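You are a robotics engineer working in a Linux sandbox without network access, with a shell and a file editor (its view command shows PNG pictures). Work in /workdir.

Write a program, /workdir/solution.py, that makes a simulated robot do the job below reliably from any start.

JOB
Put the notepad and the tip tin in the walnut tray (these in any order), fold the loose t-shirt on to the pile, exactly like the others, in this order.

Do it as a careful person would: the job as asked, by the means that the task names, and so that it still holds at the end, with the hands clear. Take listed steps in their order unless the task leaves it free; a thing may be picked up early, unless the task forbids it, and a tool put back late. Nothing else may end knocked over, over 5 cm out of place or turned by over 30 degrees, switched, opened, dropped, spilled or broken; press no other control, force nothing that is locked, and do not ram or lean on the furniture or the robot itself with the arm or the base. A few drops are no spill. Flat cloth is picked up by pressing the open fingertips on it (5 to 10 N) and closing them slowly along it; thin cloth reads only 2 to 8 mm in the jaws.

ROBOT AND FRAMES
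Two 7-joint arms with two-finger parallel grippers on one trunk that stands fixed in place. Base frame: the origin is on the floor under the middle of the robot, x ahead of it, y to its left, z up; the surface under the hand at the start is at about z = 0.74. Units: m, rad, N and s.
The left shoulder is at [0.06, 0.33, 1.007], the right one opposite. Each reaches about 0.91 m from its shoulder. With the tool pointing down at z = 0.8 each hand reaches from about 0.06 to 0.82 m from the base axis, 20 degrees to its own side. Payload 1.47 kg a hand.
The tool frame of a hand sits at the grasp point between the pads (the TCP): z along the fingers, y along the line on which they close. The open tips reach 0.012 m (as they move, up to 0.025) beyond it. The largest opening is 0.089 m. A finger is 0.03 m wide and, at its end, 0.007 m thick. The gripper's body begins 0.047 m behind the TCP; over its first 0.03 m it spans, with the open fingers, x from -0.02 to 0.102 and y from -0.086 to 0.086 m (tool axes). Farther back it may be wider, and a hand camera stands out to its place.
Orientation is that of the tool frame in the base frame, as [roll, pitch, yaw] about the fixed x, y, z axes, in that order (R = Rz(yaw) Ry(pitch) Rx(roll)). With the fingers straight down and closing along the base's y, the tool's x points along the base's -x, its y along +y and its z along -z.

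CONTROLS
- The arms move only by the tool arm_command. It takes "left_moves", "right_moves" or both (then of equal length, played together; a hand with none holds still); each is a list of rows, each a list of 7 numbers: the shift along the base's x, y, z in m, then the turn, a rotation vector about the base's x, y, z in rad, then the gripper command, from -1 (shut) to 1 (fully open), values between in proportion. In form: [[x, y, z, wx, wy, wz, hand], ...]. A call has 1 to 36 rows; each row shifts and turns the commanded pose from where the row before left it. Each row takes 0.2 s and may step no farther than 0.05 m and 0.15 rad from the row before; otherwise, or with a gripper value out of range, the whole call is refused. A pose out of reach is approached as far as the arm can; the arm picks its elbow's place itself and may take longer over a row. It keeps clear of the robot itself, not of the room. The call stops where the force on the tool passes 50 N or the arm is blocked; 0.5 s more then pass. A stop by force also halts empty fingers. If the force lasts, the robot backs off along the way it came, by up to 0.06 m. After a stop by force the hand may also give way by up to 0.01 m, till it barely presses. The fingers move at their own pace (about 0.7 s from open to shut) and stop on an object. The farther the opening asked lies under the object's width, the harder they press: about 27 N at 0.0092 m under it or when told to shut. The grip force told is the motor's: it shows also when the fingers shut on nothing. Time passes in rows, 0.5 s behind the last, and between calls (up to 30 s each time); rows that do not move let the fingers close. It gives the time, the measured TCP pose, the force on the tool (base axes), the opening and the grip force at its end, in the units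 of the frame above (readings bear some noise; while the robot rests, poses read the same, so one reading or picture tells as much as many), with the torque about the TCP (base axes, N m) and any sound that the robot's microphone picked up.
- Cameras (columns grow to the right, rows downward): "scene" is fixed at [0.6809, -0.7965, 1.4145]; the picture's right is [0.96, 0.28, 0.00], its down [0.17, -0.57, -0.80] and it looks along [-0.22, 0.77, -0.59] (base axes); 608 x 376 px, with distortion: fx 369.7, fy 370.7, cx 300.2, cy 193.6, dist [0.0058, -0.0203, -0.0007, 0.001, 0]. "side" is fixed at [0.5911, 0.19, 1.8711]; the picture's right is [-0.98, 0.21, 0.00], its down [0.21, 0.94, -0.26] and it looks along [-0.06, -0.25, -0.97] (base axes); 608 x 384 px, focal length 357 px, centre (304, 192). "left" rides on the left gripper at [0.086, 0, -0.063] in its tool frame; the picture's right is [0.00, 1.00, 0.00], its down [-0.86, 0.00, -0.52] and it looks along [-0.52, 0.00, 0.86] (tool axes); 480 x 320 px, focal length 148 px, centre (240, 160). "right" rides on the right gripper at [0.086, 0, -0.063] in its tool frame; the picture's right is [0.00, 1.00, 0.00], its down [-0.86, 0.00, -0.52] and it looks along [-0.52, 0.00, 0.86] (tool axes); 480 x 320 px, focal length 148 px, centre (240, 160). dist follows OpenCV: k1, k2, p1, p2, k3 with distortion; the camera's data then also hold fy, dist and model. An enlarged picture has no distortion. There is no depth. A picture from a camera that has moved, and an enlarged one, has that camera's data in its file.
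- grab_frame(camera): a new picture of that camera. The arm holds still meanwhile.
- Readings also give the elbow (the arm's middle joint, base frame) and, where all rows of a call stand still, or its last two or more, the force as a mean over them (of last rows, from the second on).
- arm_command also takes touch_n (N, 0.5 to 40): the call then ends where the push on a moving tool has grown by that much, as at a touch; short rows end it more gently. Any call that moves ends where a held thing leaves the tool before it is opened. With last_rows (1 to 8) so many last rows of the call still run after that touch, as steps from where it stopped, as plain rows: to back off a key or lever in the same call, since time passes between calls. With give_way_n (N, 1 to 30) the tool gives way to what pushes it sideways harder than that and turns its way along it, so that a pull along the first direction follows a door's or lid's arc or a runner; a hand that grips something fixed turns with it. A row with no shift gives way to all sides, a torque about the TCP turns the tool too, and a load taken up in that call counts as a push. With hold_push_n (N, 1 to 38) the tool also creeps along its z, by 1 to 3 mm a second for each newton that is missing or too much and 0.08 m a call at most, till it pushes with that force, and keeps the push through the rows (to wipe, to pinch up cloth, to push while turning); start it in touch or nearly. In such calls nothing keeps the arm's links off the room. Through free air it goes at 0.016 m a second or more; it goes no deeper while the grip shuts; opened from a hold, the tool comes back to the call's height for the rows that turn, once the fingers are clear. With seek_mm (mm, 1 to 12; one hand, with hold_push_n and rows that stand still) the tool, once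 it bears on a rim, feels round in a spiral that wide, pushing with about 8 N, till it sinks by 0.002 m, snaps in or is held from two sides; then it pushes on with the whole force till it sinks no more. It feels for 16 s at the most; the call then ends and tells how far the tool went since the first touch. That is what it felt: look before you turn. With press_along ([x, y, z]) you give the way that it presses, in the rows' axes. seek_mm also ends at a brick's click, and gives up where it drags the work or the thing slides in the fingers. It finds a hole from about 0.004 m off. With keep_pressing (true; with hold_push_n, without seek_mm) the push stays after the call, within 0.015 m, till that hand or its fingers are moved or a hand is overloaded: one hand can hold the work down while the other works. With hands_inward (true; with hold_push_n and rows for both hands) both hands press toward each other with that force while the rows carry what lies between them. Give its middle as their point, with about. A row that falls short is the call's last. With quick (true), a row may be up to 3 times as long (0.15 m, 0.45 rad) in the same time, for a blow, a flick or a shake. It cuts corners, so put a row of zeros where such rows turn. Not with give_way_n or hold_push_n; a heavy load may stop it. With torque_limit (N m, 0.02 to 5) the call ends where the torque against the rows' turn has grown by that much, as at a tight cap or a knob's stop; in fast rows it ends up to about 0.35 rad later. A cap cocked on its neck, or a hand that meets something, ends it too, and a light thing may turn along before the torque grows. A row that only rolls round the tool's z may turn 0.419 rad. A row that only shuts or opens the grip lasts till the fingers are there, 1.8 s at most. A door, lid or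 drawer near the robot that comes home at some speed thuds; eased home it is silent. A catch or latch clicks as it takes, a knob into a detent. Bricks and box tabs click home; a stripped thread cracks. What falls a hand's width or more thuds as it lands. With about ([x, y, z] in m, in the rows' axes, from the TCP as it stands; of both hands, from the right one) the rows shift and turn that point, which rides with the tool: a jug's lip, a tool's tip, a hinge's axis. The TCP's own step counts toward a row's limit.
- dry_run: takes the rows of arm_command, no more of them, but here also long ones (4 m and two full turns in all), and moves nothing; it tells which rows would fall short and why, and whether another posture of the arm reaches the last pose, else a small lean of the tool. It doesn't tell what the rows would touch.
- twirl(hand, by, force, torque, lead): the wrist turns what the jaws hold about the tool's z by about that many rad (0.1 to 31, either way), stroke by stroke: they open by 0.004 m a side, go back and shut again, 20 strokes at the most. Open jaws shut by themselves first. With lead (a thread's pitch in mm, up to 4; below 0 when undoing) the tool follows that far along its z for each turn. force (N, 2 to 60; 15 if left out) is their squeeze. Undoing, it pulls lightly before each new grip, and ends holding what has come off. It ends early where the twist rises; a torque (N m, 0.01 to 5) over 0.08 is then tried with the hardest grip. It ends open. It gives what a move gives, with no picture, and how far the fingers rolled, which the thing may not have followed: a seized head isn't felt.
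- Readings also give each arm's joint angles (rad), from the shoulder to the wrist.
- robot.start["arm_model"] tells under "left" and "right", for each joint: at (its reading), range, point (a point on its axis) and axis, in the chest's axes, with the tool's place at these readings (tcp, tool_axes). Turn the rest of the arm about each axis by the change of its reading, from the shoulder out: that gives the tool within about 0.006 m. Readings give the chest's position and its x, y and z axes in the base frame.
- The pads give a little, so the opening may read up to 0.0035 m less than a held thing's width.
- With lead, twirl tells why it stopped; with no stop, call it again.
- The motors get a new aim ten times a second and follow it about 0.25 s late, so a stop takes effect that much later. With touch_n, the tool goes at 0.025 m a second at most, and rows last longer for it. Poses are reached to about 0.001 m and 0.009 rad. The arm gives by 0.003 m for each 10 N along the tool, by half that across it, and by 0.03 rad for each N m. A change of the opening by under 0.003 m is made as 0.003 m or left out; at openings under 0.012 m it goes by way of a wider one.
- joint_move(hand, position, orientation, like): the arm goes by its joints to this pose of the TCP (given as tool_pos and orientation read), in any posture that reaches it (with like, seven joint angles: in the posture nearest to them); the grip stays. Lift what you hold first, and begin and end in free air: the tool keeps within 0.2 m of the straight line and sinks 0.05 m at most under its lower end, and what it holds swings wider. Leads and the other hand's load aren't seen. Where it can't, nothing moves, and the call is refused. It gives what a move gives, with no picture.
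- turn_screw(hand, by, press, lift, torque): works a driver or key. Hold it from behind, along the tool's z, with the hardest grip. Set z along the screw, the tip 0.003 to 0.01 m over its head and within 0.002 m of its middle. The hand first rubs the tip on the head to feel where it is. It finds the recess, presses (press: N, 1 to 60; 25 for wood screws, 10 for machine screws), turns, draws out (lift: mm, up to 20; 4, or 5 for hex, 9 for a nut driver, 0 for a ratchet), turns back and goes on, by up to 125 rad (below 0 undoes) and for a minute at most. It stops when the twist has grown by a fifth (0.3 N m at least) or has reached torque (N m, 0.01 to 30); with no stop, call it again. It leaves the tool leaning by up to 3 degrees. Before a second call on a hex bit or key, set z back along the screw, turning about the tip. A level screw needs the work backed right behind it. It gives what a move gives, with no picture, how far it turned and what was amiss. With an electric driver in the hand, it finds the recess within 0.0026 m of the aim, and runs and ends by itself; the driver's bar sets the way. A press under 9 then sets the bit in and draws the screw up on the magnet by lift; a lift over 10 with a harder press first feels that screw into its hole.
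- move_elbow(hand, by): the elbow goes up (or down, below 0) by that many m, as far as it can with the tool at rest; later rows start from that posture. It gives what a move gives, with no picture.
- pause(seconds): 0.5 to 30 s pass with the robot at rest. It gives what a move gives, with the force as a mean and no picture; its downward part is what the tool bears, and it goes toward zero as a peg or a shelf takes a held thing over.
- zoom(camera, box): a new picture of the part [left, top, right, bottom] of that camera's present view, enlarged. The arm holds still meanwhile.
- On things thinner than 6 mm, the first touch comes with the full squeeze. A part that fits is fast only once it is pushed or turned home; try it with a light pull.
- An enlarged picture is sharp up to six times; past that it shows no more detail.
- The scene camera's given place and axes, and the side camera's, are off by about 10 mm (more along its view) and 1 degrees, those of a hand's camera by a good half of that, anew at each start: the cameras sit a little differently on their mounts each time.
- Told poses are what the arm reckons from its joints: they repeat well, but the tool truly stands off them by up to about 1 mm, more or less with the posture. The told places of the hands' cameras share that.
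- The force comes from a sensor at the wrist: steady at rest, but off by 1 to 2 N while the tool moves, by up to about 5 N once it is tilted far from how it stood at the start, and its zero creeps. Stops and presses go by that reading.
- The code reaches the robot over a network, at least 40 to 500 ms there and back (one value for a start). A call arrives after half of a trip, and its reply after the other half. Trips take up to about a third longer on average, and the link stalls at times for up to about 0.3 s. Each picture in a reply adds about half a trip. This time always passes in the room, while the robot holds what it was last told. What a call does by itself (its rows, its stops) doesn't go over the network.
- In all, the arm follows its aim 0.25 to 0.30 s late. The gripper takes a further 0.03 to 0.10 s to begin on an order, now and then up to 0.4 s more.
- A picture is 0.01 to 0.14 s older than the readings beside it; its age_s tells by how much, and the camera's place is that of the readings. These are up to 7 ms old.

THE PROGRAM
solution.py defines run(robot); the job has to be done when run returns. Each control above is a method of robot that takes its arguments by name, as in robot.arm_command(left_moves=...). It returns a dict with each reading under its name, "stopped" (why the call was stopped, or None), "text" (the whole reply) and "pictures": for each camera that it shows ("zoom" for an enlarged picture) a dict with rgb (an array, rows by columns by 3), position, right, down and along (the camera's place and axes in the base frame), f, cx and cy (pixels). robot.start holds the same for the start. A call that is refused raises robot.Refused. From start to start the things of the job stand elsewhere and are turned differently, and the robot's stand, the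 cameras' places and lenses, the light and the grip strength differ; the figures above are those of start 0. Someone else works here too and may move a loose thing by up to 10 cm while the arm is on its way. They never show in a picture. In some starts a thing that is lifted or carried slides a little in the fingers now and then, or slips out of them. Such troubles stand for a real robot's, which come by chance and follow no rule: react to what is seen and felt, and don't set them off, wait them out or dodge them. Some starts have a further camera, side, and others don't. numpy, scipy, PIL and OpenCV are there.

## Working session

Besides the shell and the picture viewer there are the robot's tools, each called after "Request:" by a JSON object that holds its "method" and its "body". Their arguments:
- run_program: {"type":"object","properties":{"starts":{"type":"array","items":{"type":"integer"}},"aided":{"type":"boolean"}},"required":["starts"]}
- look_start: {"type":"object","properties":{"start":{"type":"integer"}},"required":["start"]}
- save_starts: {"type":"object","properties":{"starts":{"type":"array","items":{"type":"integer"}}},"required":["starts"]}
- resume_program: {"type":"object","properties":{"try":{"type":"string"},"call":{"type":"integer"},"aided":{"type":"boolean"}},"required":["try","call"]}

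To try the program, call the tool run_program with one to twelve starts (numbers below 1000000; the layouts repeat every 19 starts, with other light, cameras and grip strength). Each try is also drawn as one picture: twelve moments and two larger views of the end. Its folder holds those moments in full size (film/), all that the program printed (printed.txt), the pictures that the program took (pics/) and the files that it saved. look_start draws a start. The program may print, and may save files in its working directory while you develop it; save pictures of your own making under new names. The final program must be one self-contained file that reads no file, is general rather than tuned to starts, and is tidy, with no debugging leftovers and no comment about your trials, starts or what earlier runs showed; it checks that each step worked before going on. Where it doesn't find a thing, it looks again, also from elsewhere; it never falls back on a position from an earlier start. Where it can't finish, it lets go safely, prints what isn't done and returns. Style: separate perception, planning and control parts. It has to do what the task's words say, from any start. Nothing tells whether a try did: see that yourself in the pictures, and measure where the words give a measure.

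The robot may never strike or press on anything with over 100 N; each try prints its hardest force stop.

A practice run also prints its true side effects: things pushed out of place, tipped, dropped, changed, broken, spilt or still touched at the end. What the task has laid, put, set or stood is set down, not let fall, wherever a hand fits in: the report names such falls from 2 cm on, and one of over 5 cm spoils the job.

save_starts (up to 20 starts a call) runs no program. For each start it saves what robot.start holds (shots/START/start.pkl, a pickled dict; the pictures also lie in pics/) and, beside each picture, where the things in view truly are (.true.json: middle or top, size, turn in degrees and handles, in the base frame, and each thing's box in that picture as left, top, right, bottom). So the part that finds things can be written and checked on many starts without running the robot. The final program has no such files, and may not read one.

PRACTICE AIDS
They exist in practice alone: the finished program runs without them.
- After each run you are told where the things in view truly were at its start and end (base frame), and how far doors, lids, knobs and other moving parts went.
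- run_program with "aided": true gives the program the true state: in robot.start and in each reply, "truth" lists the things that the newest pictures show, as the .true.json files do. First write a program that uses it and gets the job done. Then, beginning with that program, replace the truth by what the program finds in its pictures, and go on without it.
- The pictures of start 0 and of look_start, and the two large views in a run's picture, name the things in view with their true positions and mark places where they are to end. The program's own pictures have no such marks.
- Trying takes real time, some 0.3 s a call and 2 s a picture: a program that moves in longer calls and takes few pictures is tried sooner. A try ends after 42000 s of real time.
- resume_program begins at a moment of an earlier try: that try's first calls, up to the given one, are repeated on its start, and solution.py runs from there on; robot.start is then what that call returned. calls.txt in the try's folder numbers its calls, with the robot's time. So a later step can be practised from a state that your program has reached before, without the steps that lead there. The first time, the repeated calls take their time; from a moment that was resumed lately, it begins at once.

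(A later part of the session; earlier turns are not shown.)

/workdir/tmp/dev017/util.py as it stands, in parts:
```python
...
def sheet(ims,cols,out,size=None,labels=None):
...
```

```bash
cd /workdir; cat dev/p3_shirt.py dev/p6_job.py dev/p8_dev.py
```

```text
# ----------------------------------------------------------------------------
# Perception: the loose shirt
# ----------------------------------------------------------------------------

def pattern_points():
    """Evenly spaced points of the open shirt's outline, and their outward normals."""
    points, normals = [], []
    for a, b in zip(HALF_PATTERN[:-1], HALF_PATTERN[1:]):
        count = max(1, round(norm(b - a) / 0.006))
        points += [a + (b - a) * (k + 0.5) / count for k in range(count)]
        normals += [unit(b - a)[::-1] * (1, -1)] * count
    return np.vstack([points, np.multiply(points, (-1, 1))]), np.vstack([normals, np.multiply(normals, (-1, 1))])


PATTERN, PATTERN_NORMALS = pattern_points()
ACROSS, DOWN = PATTERN.T
COLLAR = (abs(ACROSS) < 0.115) & (DOWN < 0.1)
HEM = DOWN > SHIRT_LENGTH - 0.001


def shoulder_part(side, out_to):
    return (side * ACROSS > 0.115) & (side * ACROSS < out_to) & (DOWN < 0.17)


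def side_part(side):
    return (side * ACROSS > SHIRT_HALF_WIDTH - 0.001) & (DOWN > 0.32)


def shoulder_down(across):
    return float(np.interp(abs(across), HALF_PATTERN[:7, 0], HALF_PATTERN[:7, 1]))


class Cloth:
    """The loose shirt's silhouette and print as they lie on the table."""

    def __init__(self, mask, pale):
        self.mask = filled(mask)
        self.logo = pale & ~mask & (depth_in(self.mask) > 0.01)
        self.centre = GRID[self.mask].mean(0)
        rim = max(cv2.findContours(self.mask.astype(np.uint8), cv2.RETR_EXTERNAL, cv2.CHAIN_APPROX_NONE)[0], key=len)
        self.outline = ndimage.gaussian_filter1d(GRID[rim[:, 0, 1], rim[:, 0, 0]], 1.0, axis=0, mode='wrap')
        tangents = np.roll(self.outline, -3, axis=0) - np.roll(self.outline, 3, axis=0)
        self.normals = tangents[:, ::-1] * (1, -1) / (np.linalg.norm(tangents, axis=1, keepdims=True) + 1e-9)
        if sample(self.mask, self.outline + 0.006 * self.normals).mean() > 0.5:
            self.normals *= -1
        self.outline += self.normals * CELL / 2
        self.edges = cKDTree(np.hstack([self.outline, 0.015 * self.normals]))

    def right_end(self):
        return self.outline[np.argmin(self.outline[:, 1])]

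    def farthest_from(self, origin, usable):
        """The place that lies farthest from a point among the usable ones well inside the cloth, or None."""
        inner = GRID[(depth_in(self.mask) > 0.016) & usable]
        return inner[np.argmax(np.linalg.norm(inner - origin, axis=1))] if len(inner) else None

    def nearest_edge(self, points, normals):
        """Distances to, and numbers of, the nearest outline points that face the same way."""
        return self.edges.query(np.concatenate([points, 0.015 * normals], -1))

    def tips(self, radius=0.035):
        """For each outline point: the share of cloth round it, and the way into the cloth."""
        kernel = disc(radius).astype(np.float32)
        share = cv2.filter2D(self.mask.astype(np.float32), -1, kernel / kernel.sum())
        rows, cols = np.gradient(cv2.GaussianBlur(share, (0, 0), 2))
        inward = -np.stack([sample(rows, self.outline), sample(cols, self.outline)], -1)
        return sample(share, self.outline), inward / (np.linalg.norm(inward, axis=1, keepdims=True) + 1e-9)


def find_cloth(view, pile, z=TABLE_Z + 0.004):
    """The shirt's part that lies beside the pile, or None."""
    beside = (pile.beyond(GRID) > 0.012) & (GRID[..., 1] > pile.centre[1] - 0.4)
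    cloth = view.cloth()
    parts = blobs(opened(view.footprint(cloth, z, z + 0.03) & beside, 0.008), 0.003)
    if not parts:
        return None
    pale = view.top(view.light > 1.6 * np.median(view.light[cloth > 0.99]), z) > 0.5
    near = depth_in(~parts[0]) < 0.04
    return Cloth(blobs((view.top(cloth, z) > 0.5) & beside & near, 0.0)[0], pale)


class Shirt:
    """The pattern laid over the cloth; across is positive on the near side of a shirt with its hem to the left."""

    def __init__(self, cloth, origin, frame):
        self.cloth, self.origin, self.frame = cloth, origin, frame
        self.across, self.down = unit(frame[:, 0]), unit(frame[:, 1])

    def point(self, across, down):
        return self.origin + self.frame @ (across, down)

    def locate(self, points):
        return (points - self.origin) @ np.linalg.inv(self.frame).T

    def placed(self, part):
        return self.origin + PATTERN[part] @ self.frame.T, PATTERN_NORMALS[part] @ self.frame.T

    def shows(self, part, within=0.012):
        """The share of a part of the pattern that the silhouette follows."""
        return float(np.mean(self.cloth.nearest_edge(*self.placed(part))[0] < within))

    def logo_share(self):
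        """How much of the print on the chest shows."""
        across, down = self.locate(GRID[self.cloth.logo]).T
        return np.count_nonzero((abs(across) < 0.06) & (abs(down - LOGO_DOWN) < 0.08)) * CELL ** 2 / LOGO_AREA

    def face_up(self):
        return self.logo_share() > 0.1

    def lies_flat(self):
        """Whether the print, the far side and the hem are where the pattern has them."""
        return (self.logo_share() > 0.7 and abs(norm(self.frame[:, 1]) - 1) < 0.03 and self.shows(side_part(FAR)) > 0.7
                and self.shows(HEM & (ACROSS > -0.2) & (ACROSS < 0.08), 0.018) > 0.8)

    def offers_shoulder(self):
        """Whether the hem is to the left and the near shoulder lies open."""
        return self.down[1] > 0.5 and self.shows(shoulder_part(NEAR, 0.2)) > 0.7

    def from_corner(self, point):
        """How far a place is from where the near hem corner belongs."""
        return norm(point - self.point(NEAR * SHIRT_HALF_WIDTH, SHIRT_LENGTH))

    def corner(self):
        """The cloth's end towards the near hem corner, and the way into the cloth from there."""
        out = unit(NEAR * self.across + self.down)
        return self.cloth.outline[np.argmax(self.cloth.outline @ out)], -out

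    def shoulder(self, across, inset):
        """A place just inside the shoulder's edge."""
        inside = self.point(across, shoulder_down(across) + 0.04)
        return inside - (np.clip(run_length(self.cloth.mask, inside, -self.down), 0.025, 0.05) - inset) * self.down

    def hem(self, across, inset):
        """A place just inside the hem."""
        inside = self.point(across, SHIRT_LENGTH - 0.08)
        return inside + (run_length(self.cloth.mask, inside, self.down) - inset) * self.down

    def fitted(self, part, stiffness):
        """The pattern pulled on to the silhouette; the stiffer, the less it shears and stretches."""
        shirt = self
        for grasp in (0.04, 0.025, 0.015, 0.01, 0.008, 0.008):
            distance, index = self.cloth.nearest_edge(*shirt.placed(part))
            weight = 1 / (1 + (distance / grasp) ** 2)
            edge, normal = self.cloth.outline[index], self.cloth.normals[index]
            design = np.hstack([normal, normal * PATTERN[part, :1], normal * PATTERN[part, 1:]]) * weight[:, None]
            turn, _, back = np.linalg.svd(shirt.frame)
            a, d = (turn @ back).T
            zero = np.zeros(2)
            strain = stiffness * np.array([np.r_[zero, a, zero], np.r_[zero, zero, d], 0.3 * np.r_[zero, d, a]])
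            values = np.linalg.lstsq(np.vstack([design, strain]),
                                     np.r_[np.sum(edge * normal, 1) * weight, stiffness, stiffness, 0], rcond=None)[0]
            shirt = Shirt(self.cloth, values[:2], values[2:].reshape(2, 2).T)
        return shirt


def find_collar(cloth):
    """The pattern laid with its collar on the one in the silhouette, or None."""
    outline, span = cloth.outline, 2 * HALF_PATTERN[3, 0]
    yoke = COLLAR | shoulder_part(1, 0.2) | shoulder_part(-1, 0.2)
    candidates = []
    for k in range(0, len(outline), 2):
        ahead = outline[(k + np.arange(50, 110)) % len(outline)]
        other = ahead[np.argmin(abs(np.linalg.norm(ahead - outline[k], axis=1) - span))]
        origin, across = (outline[k] + other) / 2, unit(other - outline[k])
        down = np.array([across[1], -across[0]])
        if sample(cloth.mask, origin)[0]:
            continue
        for sign in (1, -1):
            shirt = Shirt(cloth, origin, sign * np.column_stack([across, down]))
            if sample(cloth.mask, shirt.point(0, 0.05))[0]:
                misses = np.minimum(cloth.nearest_edge(*shirt.placed(yoke))[0], 0.015)
                candidates.append((np.average(misses, weights=1 + 2 * COLLAR[yoke]), k, shirt))
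    if not candidates:
        return None
    shirt = min(candidates, key=lambda candidate: candidate[0])[2].fitted(yoke, 1.0)
    return shirt if shirt.shows(COLLAR, 0.008) > 0.75 else None


def find_body(cloth, side=FAR):
    """The pattern fitted to the collar, one side and the hem, or None."""
    shirt = find_collar(cloth)
    return shirt and shirt.fitted(COLLAR | shoulder_part(side, 0.2) | side_part(side) | HEM, 1.0)


class Strip:
    """The shirt with both sides tucked under; its axis is centred on the middle of the hem and faces that way."""

    def __init__(self, cloth, rough, length):
        self.mask, self.length = cloth.mask, length
        box = centred(self.mask, rough, np.linspace(-0.2, 0.24, 12))
        self.axis = Box(box.point(run_length(self.mask, box.centre, heading(box.yaw))), box.size, box.yaw)

    @staticmethod
    def of(shirt):
        strip = Strip(shirt.cloth, Box(shirt.point(0, 0.36), (SHIRT_LENGTH, PILE_SIZE[1]), bearing(shirt.down)), 0)
        strip.length, strip.collar_off = (strip.axis.centre - shirt.origin) @ turn(strip.axis.yaw * UP)[:2, :2]
        return strip

    def sides(self, from_hem):
        """How far the near and the far side lie from the axis, at these distances from the hem."""
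        return edges_of(self.mask, self.axis, -np.asarray(from_hem))

    def is_even(self):
        sides = self.sides(np.arange(0.04, 0.62, 0.02))
        return (abs(self.length - SHIRT_LENGTH) < 0.025 and abs(self.collar_off) < 0.025
                and 0.1 < sides.min() and sides.max() < 0.155)


# ----------------------------------------------------------------------------
# The job: getting to know the table, and the small things
# ----------------------------------------------------------------------------

class Bench:
    """What is known of the table, the pile and the tray, and the looks that tell it."""

    def __init__(self, arms):
        self.arms, self.pile_top = arms, TABLE_Z + 0.04
        for hand in (RIGHT, LEFT):
            arms.park(hand)
        self.pile = self.search(lambda view: find_pile(view, self.pile_top), 'the pile', (0.5, -0.2))
        self.calibrate()
        self.find_pile()
        self.table = find_table(arms.look(LEFT, None), self.pile)

    def search(self, find, what, place, hand=RIGHT, height=0.52):
        """Look for something from over a place, and then from elsewhere."""
        for shift, higher in (((0, 0), 0), ((-0.1, 0.12), 0.06), ((0.08, -0.12), -0.06), ((0, 0.25), 0.08)):
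            self.arms.go(hand, looking(hand, np.add(place, shift), height + higher), pace=FREE)
            found = find(self.arms.look(hand))
            if found is not None:
                return found
        raise Mishap(f'{what} is not to be seen')

    def find_pile(self):
        self.pile = self.search(lambda view: find_pile(view, self.pile_top), 'the pile', self.pile.centre)

    def find_tray(self):
        return self.search(lambda view: find_tray(view, self.pile), 'the tray', self.pile.point(0.2))

    def item_in(self, view, item):
        """The item's rectangle and the height of what it stands on, or None."""
        on_pile = find_item(view, item, self.pile.beyond(GRID) < 0.05, self.pile_top)
        if on_pile is not None and self.pile.beyond(on_pile.centre) < 0:
            return on_pile, self.pile_top
        beside = find_item(view, item, self.pile.beyond(GRID) < 0.3, TABLE_Z + TRAY_FLOOR / 2)
        return None if beside is None else (beside, TABLE_Z)

    def find_item(self, item):
        return self.search(lambda view: self.item_in(view, item), 'the ' + item.name, self.pile.point(0.12))

    def calibrate(self):
        """Correct both hand cameras' mounts from several looks at the tin and the tray."""
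        arms = self.arms
        for _ in range(2):
            box, floor = self.find_item(TIN)
            marks = {'tin': at(box.centre, floor + TIN.height / 2), 'tray': at(self.find_tray().centre, TABLE_Z)}
            views = []
            for hand in (RIGHT, LEFT):
                for pose in calibration_poses(hand, marks['tin']):
                    arms.go(hand, pose, pace=FREE)
                    views.append(arms.look(hand))
                arms.park(hand)
                views.append(arms.look(hand, None))
            sightings = [(view, name, pixel) for view in views
                         for name, pixel in (('tin', sight_tin(view, marks['tin'])), ('tray', sight_tray(view, self.pile)))
                         if pixel is not None]
            if len(sightings) >= 10:
                mounts, _, misses = calibrate(sightings, marks)
                trace('calibration', len(sightings), np.percentile(misses, [50, 85, 100]), mounts)  # DEV
                if np.percentile(misses, 85) < 2:
                    arms.mounts = mounts
                    return


class Stowing:
    """Takes the small things from the pile to the tray with the right hand."""

    def __init__(self, arms, bench):
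        self.arms, self.bench = arms, bench

    def is_in(self, tray, box, item):
        rim = [box.centre + item.width / 2 * heading(a) for a in np.arange(8) * np.pi / 4]
        return tray.beyond(rim if item is TIN else box.corners()).max() < 0.004

    def stow(self, item):
        """Tells whether the item is seen in the tray in the end."""
        for tries_left in range(5, -1, -1):
            try:
                tray = self.bench.find_tray()
                box, floor = self.bench.find_item(item)
                trace(item.name, box, floor, tray)  # DEV
                if self.is_in(tray, box, item):
                    return True
                if tries_left:
                    self.put(item, tray, *self.pick(item, tray, box, floor))
            except Mishap as mishap:
                print(f'{item.name}: {mishap}')
                self.let_go()
        return False

    def place_in(self, tray, item):
        """The stance for setting the item down, as near to its place in the tray as the arm gets."""
        for nearer in np.linspace(0, (TRAY_SIZE[0] - item.length) / 2 - 0.012, 3):
            stance = stance_at(RIGHT, tray.point(-nearer, item.place), tray.yaw, most_turn=0.2, most_lean=0.85)
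            if stance:
                return stance
        return Stance(tray.point(-nearer, item.place), tray.yaw, 0.95)

    def pick(self, item, tray, box, floor):
        """Grip the item, leaning as the tray will ask; gives that lean and the TCP's height over the item's foot."""
        arms, opening = self.arms, item.width + 0.028
        goal = self.place_in(tray, item)
        for _ in range(4):
            stance = Stance(box.centre, goal.yaw if item is TIN else half_turn(box.yaw), goal.lean)
            over = stance.pose(floor + item.height + 0.008, opening)
            arms.go(RIGHT, over.shifted(-0.1 * over.axes[:, 2], opening), pace=FREE)
            seen, floor = self.bench.item_in(arms.look(RIGHT), item) or self.bench.find_item(item)
            moved, box = norm(seen.centre - box.centre), seen
            if moved < 0.015:
                break
        stance = Stance(box.centre, goal.yaw if item is TIN else half_turn(box.yaw), goal.lean)
        arms.go(RIGHT, stance.pose(floor + item.height + 0.008, opening))
        touched = arms.feel_down(RIGHT, item.height + 0.022)
        found = arms.position(RIGHT)[2] - tip_drop(stance.lean, opening)
        trace('floor', found, touched, box)  # DEV
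        if found > floor + 0.01:
            raise Mishap('a finger came down on something')
        grip = stance.pose(found + 0.004, item.width)
        arms.go(RIGHT, Pose(grip.position), *[Pose(opening=item.width - 0.007)] * 3)
        self.expect(item)
        return stance.lean, grip.position[2] - found

    def expect(self, item):
        if abs(self.arms.width(RIGHT) - item.width) > 0.005:
            raise Mishap('it is not in the fingers')

    def put(self, item, tray, lean, stand):
        """Carry the item low over the pile and set it down on the tray's floor."""
        arms = self.arms
        carry = self.bench.pile_top + 0.01 + stand
        start = Pose(at(arms.position(RIGHT), carry), arms.axes(RIGHT))
        arms.go(RIGHT, start)
        for _ in range(3):
            self.expect(item)
            seen = find_tray(arms.look(LEFT, None), self.bench.pile)
            if seen is not None and norm(seen.centre - tray.centre) > 0.012:
                tray = seen
            goal = self.place_in(tray, item)
            arms.go(RIGHT, Pose(at(goal.xy, carry), tool_axes(goal.yaw, lean)))
            self.expect(item)
            arms.feel_down(RIGHT, carry - stand - TABLE_Z + 0.008)
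            foot = arms.position(RIGHT)[2] - stand
            trace('foot', foot)  # DEV
            if foot < TABLE_Z + TRAY_FLOOR + 0.011:
                arms.go(RIGHT, *[Pose(opening=item.width + 0.012)] * 3, arms.raised(RIGHT, 0.09))
                return
            arms.go(RIGHT, Pose(at(goal.xy, carry)), start)
        raise Mishap("it does not get down to the tray's floor")

    def let_go(self):
        """Set down what the hand may still hold, and get clear."""
        arms = self.arms
        try:
            if arms.width(RIGHT) > arms.opening[RIGHT] + 0.002:
                arms.feel_down(RIGHT, 0.06)
            arms.go(RIGHT, *[Pose(opening=arms.width(RIGHT) + 0.012)] * 3, arms.raised(RIGHT, 0.1))
        except Mishap as mishap:
            print(f'letting go: {mishap}')




ROUNDS, CROSS_INSET, CROSS_TILT = 3, 0.04, 0.3
LIMIT=4800
def late(f=1): return time.time()-T0>LIMIT*f
import time, pickle
np.set_printoptions(precision=3, suppress=True, linewidth=250, legacy='1.25')
LOG = open('log.txt', 'w'); T0 = time.time(); COUNT = [0, 0]
def trace(*a):
    import re
    print('   ', re.sub(r'(\d\.\d{4})\d+', r'\1', ' '.join(map(str, a))).replace('array', '').replace('\n', ''), file=LOG, flush=True)
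def trace_call(arms, control, r):
    COUNT[0] += 1
    if control in ('zoom', 'grab_frame'): return
    odd = [l[:200] for l in r['text'].split('\n') if 'reach' in l or 'sound' in l]
    st = r['stopped'] or ''
    print(f"{COUNT[0]} [{time.time()-T0:.0f}s t={r.get('t')}]", 'touch' if 'as was asked' in st else st, *odd,
          *[f"| {np.round(arms.position(h),3).tolist()} w{arms.width(h):.4f} f{arms.readings[h+'_ft_force']}" for h in HANDS], file=LOG, flush=True)
def truth(arms):
    return next((t for t in arms.readings.get('truth') or [] if t['name'] == 'staff t-shirt'), None)
def keep(job, tag, view, cloth):
    COUNT[1] += 1
    trace('KEEP', COUNT[1], tag, 'call', COUNT[0], truth(job.arms))
    pickle.dump(dict(tag=tag, hand=view.hand, picture=dict(view.picture), mounts=job.arms.mounts, pile=vars(job.bench.pile), table=vars(job.bench.table), truth=job.arms.readings.get('truth'), call=COUNT[0]), open(f'k{COUNT[1]:02d}_{tag}.pkl', 'wb'))
def trace_shirt(job, s):
    if s: trace('shirt', s.origin, s.frame.T, 'logo', s.logo_share(), 'flat', s.lies_flat(), 'collar %.2f far shoulder %.2f far side %.2f hem %.2f' % (s.shows(COLLAR), s.shows(shoulder_part(FAR, 0.2)), s.shows(side_part(FAR)), s.shows(HEM & (abs(ACROSS) < 0.12))))

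PILES={0:(.45,-.175),1:(.509,-.306),2:(.565,-.29),3:(.62,-.256),4:(.505,-.294),5:(.397,-.263),6:(.515,-.289),7:(.515,-.204),8:(.62,-.17),9:(.448,-.211),10:(.457,-.308),11:(.46,-.275),12:(.413,-.241),13:(.409,-.299),14:(.509,.013),15:(.414,-.197),16:(.462,-.286),17:(.42,.038),18:(.504,-.234)}
VAR={0:(.035,.262),10:(.045,.262),18:(.045,.278),7:(.035,.25),1:(.04,.262),2:(.045,.262),3:(.035,.262),5:(.04,.25),8:(.04,.278),14:(.04,.262),17:(.04,.262),13:(.04,.262)}
START={}
def variant(robot):
    global CROSS_INSET, FOLD_WIDTH
    START.update(robot.start)
    p=[t for t in robot.start.get('truth') or [] if t['name']=='folded red t-shirt']
    if not p: return
    p=max(p,key=lambda t:t['centre'][2])
    lay=min(PILES,key=lambda k:norm(np.subtract(PILES[k],p['centre'][:2])))
    CROSS_INSET, FOLD_WIDTH = VAR.get(lay,(CROSS_INSET, FOLD_WIDTH)); trace('VARIANT',lay,CROSS_INSET,FOLD_WIDTH)
def snap(job,tag):
    pics={}; truths=[]
    for cam in ('scene','side'):
        p=START['pictures'].get(cam)
        if p is None: continue
        q=np.array([at(c,0.8) for c in Box(job.bench.pile.centre,(0.46,0.42),job.bench.pile.yaw).corners()])-p['position']
        uv=np.stack([q@p['right'],q@p['down']],-1)/(q@p['along'])[:,None]*p['f']+(p['cx'],p['cy'])
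        h,w=np.shape(p['rgb'])[:2]; box=[int(v) for v in np.clip(np.r_[uv.min(0),uv.max(0)],0,(w,h,w,h))]
        try: pics[cam]=dict(job.arms.call('zoom',camera=cam,box=box)['pictures']['zoom']); truths+=job.arms.readings.get('truth') or []
        except Mishap as e: trace(e)
    job.arms.readings['truth']=truths
    COUNT[1]+=1; trace('SNAP',COUNT[1],tag,'call',COUNT[0],truth(job.arms))
    pickle.dump(dict(tag=tag,pics=pics,truth=truths,pile=vars(job.bench.pile)),open(f's{COUNT[1]:02d}.pkl','wb'))
def experiments(job,hold,paths):
    arms,pile,top=job.arms,job.bench.pile,job.bench.pile_top; a=pile.yaw+np.pi/2; gap=hold.gap
    out=float(((paths[LEFT][1].position+paths[RIGHT][1].position)[:2]/2-pile.centre)@heading(pile.yaw))
    def P(steps):
        res={h:[] for h in HANDS}
        for s,z,tl,tr,slack_ in steps:
            hold.gap=gap-slack_
            for h,t in ((LEFT,tl),(RIGHT,tr)): res[h].append(hold.pose(h,at(pile.point(s),top+z),a,t))
        hold.gap=gap; return res
    o=min(out,0.185)
    for tl,tr,sl,early in ((0.2,0.2,0,0),(0,0,0,0),(0.35,0.35,0,0),(0.5,0.5,0,0),(0.1,0.1,0.03,0),(0.5,0.5,0,1),(0.6,0.3,0,0)):
        if late(1.45): break
        tag=f'{tl}/{tr}/{sl}/{early}'
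        arms.follow({h:[q[0],q[1],q[1],q[1]] for h,q in P([(out-0.01,0.40,tl,tr,sl),(out,0.39,tl,tr,sl)]).items()})
        m=0 if early else 1
        arms.follow(P([(o,0.35,tl,tr,sl),(o-0.08,0.277,tl,tr,sl),(0.02,0.2,tl*m,tr*m,sl*m),(-0.11,0.08,tl*m/2,tr*m/2,sl*m/2),(-0.17,0.045,0,0,0)]))
        snap(job,tag)
        arms.follow(P([(-0.1,0.1,0,0,0),(0.1,0.32,0.1,0.1,0),(out-0.01,0.4,0.2,0.2,0)]))
    arms.follow({h:[paths[h][1]]*3 for h in HANDS})
```

```bash
cd /workdir; cat dev/build.sh dev/lg.sh dev/kv.py dev/ed.py tmp/af.py tmp/sv.py tmp/mock.py; ls runs runs/*019* | head -60
```

```text
#!/bin/bash
cd /workdir/dev
if [ "$1" = final ]; then cat p[0-7]_*.py | grep -v '# DEV$' > ../solution.py
else cat p[0-8]_*.py "$@" > ../solution.py; fi
python3 -m py_compile ../solution.py; wc -l ../solution.py
#!/bin/bash
# lg.sh RUN START from-pattern n : compact log
sed -E 's/ f\[[^]]*\]//g; s/out of reach, approached as far as the arm can/SHORT/g; s/KEEP ([0-9]+ [a-z]+ call [0-9]+).*/KEEP \1/; s/\[[0-9]+s (t=[0-9.]+)\]/\1/; s/, /,/g' /workdir/runs/$1_start$2/log.txt
"""kv.py RUN TAGS [starts] : sheet of kept views"""
import pickle, sys, glob, os
exec(''.join(open(f).read() for f in sorted(glob.glob('/workdir/dev/p[0-4]_*.py'))))
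sys.path.insert(0,'/workdir/dev'); from util import sheet
def kept(run,start):
    out=[]
    for f in sorted(glob.glob(f'/workdir/runs/{run}_start{start}/k*.pkl')):
        k=pickle.load(open(f,'rb')); k['n']=int(os.path.basename(f)[1:3]); k['view']=View(k['hand'],k['picture'],k['mounts'][k['hand']])
        k['pile']=Box(**k['pile']); k['table']=Table(**k['table']); k['shirt']=next((t for t in k['truth'] or [] if t['name']=='staff t-shirt'),None); out.append(k)
    return out
def starts(run): return sorted(int(d.split('start')[1]) for d in glob.glob(f'/workdir/runs/{run}_start*'))
def draw(k,z=0.744,gain=True):
    im=k['view'].top(k['picture']['rgb'],z)
    if gain: im=im*min(2,200/max(np.percentile(im[...,0][im[...,0]>0],80),1))
    im=np.clip(im,0,255).astype(np.uint8)[:,:,::-1].copy()
    if k['shirt']:
        for i,p in enumerate(k['shirt']['own_corners']):
            r,c=cell_of(p[:2]); cv2.putText(im,str(i),(int(c)-4,int(r)+4),0,0.45,(255,255,0),1)
    return im
def crop(k,im):
    r,c=map(int,cell_of([k['table'].near,k['pile'].centre[1]])); im=np.pad(im,((100,100),(100,100),(0,0))); r+=100;c+=100
    return im[r-350:r+30,c-510:c-10]
if __name__=='__main__':
    run=sys.argv[1]; ims=[];labs=[]
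    for spec in sys.argv[3:] or map(str,starts(run)):
        s,_,ns=spec.partition(':'); K=kept(run,s)
        for k in K:
            if (str(k['n']) in ns.split(',')) if ns else (k['tag'] in sys.argv[2].split(',') and k["n"]>1):
                ims.append(crop(k,draw(k))); labs.append(f"{s}:{k['n']} {k['tag']} c{k['call']}")
    cols=int(os.environ.get('C',6)); w=1800//cols if cols>3 else 500
    sheet(ims,cols,'/workdir/tmp/a.png',size=(w,int(w*0.76)),labels=labs)
def sub(f,a,b):
    import glob
    f=glob.glob(f'/workdir/dev/p{f}_*.py')[0]
    s=open(f).read(); assert s.count(a)==1,(f,s.count(a),a); open(f,'w').write(s.replace(a,b))
def between(f,a,b,new):
    import glob
    f=glob.glob(f'/workdir/dev/p{f}_*.py')[0]
    s=open(f).read(); assert s.count(a)==1,(f,s.count(a),a); i=s.index(a); j=s.index(b,i) if b else len(s); open(f,'w').write(s[:i]+new+s[j:])
import sys; sys.argv=[sys.argv[0]]+sys.argv[1:]
exec(open('/workdir/dev/kv.py').read().split("if __name__")[0])
run=sys.argv[1]; ims=[]; labs=[]
for s in sys.argv[2:] or starts(run):
    for k in kept(run,s):
        if k['tag'] in('before','after'):
            im=draw(k,0.785 if k['tag']=='after' else 0.775)
            p=k['pile']; c=np.array([cell_of(q)[::-1] for q in np.array(p.corners())[[0,1,3,2]]])
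            r,cc=map(int,cell_of(p.centre)); S=3
            im=cv2.resize(im[r-125:r+125,cc-125:cc+125],None,fx=S,fy=S,interpolation=cv2.INTER_CUBIC)
            cv2.polylines(im,[((c-(cc-125,r-125)+.5)*S).astype(np.int32)],True,(255,255,0),1)
            ims.append(im); labs.append(f"{s}:{k['n']} {k['tag']}")
sheet(ims,min(len(ims),4),'/workdir/tmp/a.png',labels=labs,size=(750,750) if len(ims)<3 else (450,450))
import sys,glob,pickle,re
exec(open('/workdir/dev/kv.py').read().split("if __name__")[0])
from util import ortho
run=sys.argv[1]; ims=[]; labs=[]
for s in sys.argv[2:] or starts(run):
    for f in sorted(glob.glob(f'/workdir/runs/{run}_start{s}/s[0-9]*.pkl')):
        k=pickle.load(open(f,'rb')); P=Box(**k['pile']); t=next((t for t in k['truth'] if t['name']=='staff t-shirt'),None)
        F=np.array([heading(P.yaw),heading(P.yaw+np.pi/2)]).T; L=lambda q:((np.array(q)[...,:2]-P.centre)@F)
        if t: c=L(t['corners']); print(s,k['tag'].ljust(16),'y %.3f %.3f w %.3f'%(c[:,1].max(),c[:,1].min(),np.ptp(c[:,1])),'neck',L(t['neck']).round(3),'own y',L(t['own_corners'])[:,1].round(3),'x',L(t['own_corners'])[:,0].round(3),t['lies_open'])
        p=k['pics'].get('side') or k['pics']['scene']; p={a:(np.array(b) if a in('position','right','down','along') else b) for a,b in p.items() if a!='dist'}
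        ims.append(ortho(p,0.79,(P.centre[0]-0.22,P.centre[0]+0.24),(P.centre[1]-0.23,P.centre[1]+0.23),0.0018,False)); labs.append(f"{s} {k['tag']}")
sheet(ims,7,'/workdir/tmp/a.png',labels=labs)
import sys, os
os.chdir('/workdir/tmp/mk')
exec(open('/workdir/solution.py').read())
R='/workdir/runs/'
class Mock:
    class Refused(Exception): pass
    def __init__(s, d):
        s.p={h:np.array([0.36,SHOULDER[h][1],1.3]) for h in HANDS}; s.R={h:tool_axes(0,0.5) for h in HANDS}; s.w={h:0.089 for h in HANDS}; s.t=0; s.d=d
        s.start=s.reply(); s.state=0
    def reply(s,**k):
        r=dict(stopped=None,text='',t=round(s.t,1))
        for h in HANDS: r.update({h+'_tool_pos':s.p[h].tolist(),h+'_orientation':Rotation.from_matrix(s.R[h]).as_euler('xyz').tolist(),h+'_width':max(s.w[h],0.007),h+'_ft_force':[0,0,0]})
        r.update(k); return r
    def joint_move(s,hand,position,orientation,like): s.p[hand]=np.array(position); s.R[hand]=Rotation.from_euler('xyz',orientation).as_matrix(); return s.reply()
    def arm_command(s,left_moves=None,right_moves=None,quick=False,touch_n=None,hold_push_n=None,**k):
        rows={h:m for h,m in ((LEFT,left_moves),(RIGHT,right_moves)) if m}; n=len(next(iter(rows.values()))); assert all(len(m)==n for m in rows.values()) and n<=36
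        was=dict(s.w); worst={h:1 for h in rows}; stop=None
        for i in range(n):
            for h,m in rows.items():
                r=np.array(m[i]); assert norm(r[:3])<=0.05*(3 if quick else 1) and norm(r[3:6])<=0.15*(3 if quick else 1)
                s.p[h]=s.p[h]+r[:3]; s.R[h]=Rotation.from_rotvec(r[3:6]).as_matrix()@s.R[h]; s.w[h]=(r[6]+1)/2*0.089
                worst[h]=min(worst[h],slack(h,s.p[h],s.R[h]))
            s.t+=0.2
            if touch_n and len(rows)==2 and (i>=n*0.45): stop='as was asked'; break
        s.t+=0.9
        for h in rows:
            if worst[h]<0.002: print('  short',COUNT[0]+1,h,round(worst[h],3),s.p[h].round(2))
        if any(was[h]==0 and s.w[h]>0 for h in rows) or (s.state==0 and s.p[LEFT][2]>1.5): s.state+=1
        return s.reply(stopped=stop)
    def dry_run(s,**k): return dict(text='',stopped=None)
    def grab_frame(s,camera): return s.reply()
    def zoom(s,camera,box):
        if camera in('scene','side'): return s.reply(pictures={'zoom':{}})
        k=pickle.load(open(R+SEQ.pop(0).replace(':','/')+'.pkl','rb')); s.arms.mounts=k['mounts']
        return s.reply(pictures={'zoom':k['picture']})

def seq(t): return ['017_start'+q for q in t.split()]
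k=pickle.load(open(R+'017_start10/k07_before.pkl','rb'))
SEQ=seq('10:k01_see 10:k01_see 10:k02_line 10:k03_diag 10:k04_see 10:k05_see 10:k06_see 10:k07_before 10:k08_see 10:k09_after')
START.update(pickle.load(open('/workdir/shots/10/start.pkl','rb')))
m=Mock(0); a=m.arms=Arms(m); a.mounts=k['mounts']; b=Bench.__new__(Bench); b.arms=a; b.pile_top=0.78; b.pile=Box(**k['pile']); b.table=Table(**k['table'])
print(fold_shirt(a,b), m.t, SEQ)
s=Spreading(a,b)
SEQ=seq('10:k04_see 10:k04_see'); s.spread(1); print(SEQ)
SEQ=seq('10:k06_see 10:k03_diag 10:k03_diag 10:k02_line 10:k08_see'); 
try: s.spread(1)
except Mishap as e: print(e)
print(SEQ); s.let_go()
SEQ=seq('10:k04_see'); c=s.see(); sh=find_body(c,NEAR); print(s.offers_side(sh)); s.lay_by_side(s.hold_side(sh),False); s.hold_side(sh); s.let_go()
F=Folding(a,b); SEQ=seq('10:k06_see 10:k06_see'); sh=find_collar(F.see()); st=Strip.of(sh)
cs=cross_stances; cross_stances=lambda s,x=(0,0): x[1]<-0.01 and cs(s,x); print(F.within_reach(sh,st).axis, st.axis)
runs:
002_start0
003_start0
003_start1
003_start7
003_start9
004_start0
004_start1
004_start11
004_start4
004_start7
004_start9
005_start0
005_start1
005_start11
005_start4
005_start7
005_start9
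006_start0
006_start1
006_start11
006_start13
006_start4
006_start5
006_start7
006_start9
007_start7
008_start7
009_start7
010_start7
011_start7
012_start7
013_start0
013_start1
013_start10
013_start12
013_start14
013_start16
013_start17
013_start18
013_start3
013_start5
013_start6
013_start8
014_start0
014_start1
014_start10
014_start14
014_start17
014_start18
014_start3
014_start5
014_start7
014_start8
015_start0
016_start0
017_start0
017_start1
017_start10
017_start13
```

```bash
cd /workdir; cat dev/util.py; ls shots | tr '\n' ' '; ls runs | grep 019; nproc; python3 - <<'E'
import sys; sys.path.insert(0,'dev')
from util import sheet
import cv2,glob
ims=[];labs=[]
for s in (0,14,17,8,7,3):
    f=sorted(glob.glob(f'shots/{s}/pics/*scene.png'))[0]
    ims.append(cv2.imread(f)); labs.append(str(s))
sheet(ims,3,'tmp/a.png',labels=labs)
E
```

```text
import json, cv2, numpy as np, glob, os
def load(path):
    path=path[:-4] if path.endswith('.png') else path
    d=json.load(open(path+'.json'))
    for k in ('position','right','down','along','dist'):
        if k in d: d[k]=np.array(d[k],float)
    d['rgb']=cv2.imread(path+'.png')[:,:,::-1].copy()
    return d
def proj(p,P):
    q=np.asarray(P,float)-p['position']
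    x,y,z=q@p['right'],q@p['down'],q@p['along']
    z=np.where(z>1e-3,z,np.nan)
    x,y=x/z,y/z
    if 'dist' in p:
        k1,k2,p1,p2,k3=p['dist']; r2=x*x+y*y; g=1+k1*r2+k2*r2**2+k3*r2**3
        x,y=x*g+2*p1*x*y+p2*(r2+2*x*x), y*g+p1*(r2+2*y*y)+2*p2*x*y
        x=np.where(r2<1.5,x,np.nan)
    return np.stack([p['cx']+p['f']*x,p['cy']+p.get('fy',p['f'])*y],-1)
def ortho(p,z=0.74,x=(0.1,1.2),y=(-0.7,1.3),res=0.002,grid=True):
    X,Y=np.meshgrid(np.arange(x[1],x[0],-res),np.arange(y[1],y[0],-res),indexing='ij')
    uv=np.nan_to_num(proj(p,np.stack([X,Y,np.full_like(X,z)],-1)),nan=-10).astype(np.float32)-0.5
    im=cv2.remap(p['rgb'][:,:,::-1],uv[...,0],uv[...,1],cv2.INTER_LINEAR)
    if grid:
        for a in np.arange(np.ceil(x[0]*10),x[1]*10+.01)/10:
            r=int(round((x[1]-a)/res)); cv2.putText(im,f'{a:.1f}',(0,r+4),0,0.4,(255,255,0),1)
            for b in np.arange(np.ceil(y[0]*10),y[1]*10+.01)/10:
                c=int(round((y[1]-b)/res)); cv2.circle(im,(c,r),1,(255,255,0),-1)
        for b in np.arange(np.ceil(y[0]*10),y[1]*10+.01)/10:
            cv2.putText(im,f'{b:.1f}',(int((y[1]-b)/res)-10,12),0,0.4,(255,255,0),1)
    return im
def sheet(ims,cols,out,size=None,labels=None):
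    ims=[cv2.imread(i) if isinstance(i,str) else i for i in ims]
    size=size or (ims[0].shape[1],ims[0].shape[0])
    res=[]
    for k,i in enumerate(ims):
        s=min(size[0]/i.shape[1],size[1]/i.shape[0])
        j=cv2.resize(i,(int(i.shape[1]*s),int(i.shape[0]*s)),interpolation=cv2.INTER_AREA)
        c=np.zeros((size[1],size[0],3),np.uint8); c[:j.shape[0],:j.shape[1]]=j
        if labels: cv2.putText(c,str(labels[k]),(3,size[1]-6),0,0.5,(0,255,0),1)
        res.append(c)
    while len(res)%cols: res.append(np.zeros_like(res[0]))
    cv2.imwrite(out,np.vstack([np.hstack(res[i:i+cols]) for i in range(0,len(res),cols)]))
0 1 10 11 12 13 14 15 16 17 18 2 3 4 5 6 7 8 9 019_start0
019_start1
019_start10
019_start13
019_start14
019_start17
019_start18
019_start2
019_start3
019_start5
019_start7
019_start8
2
```

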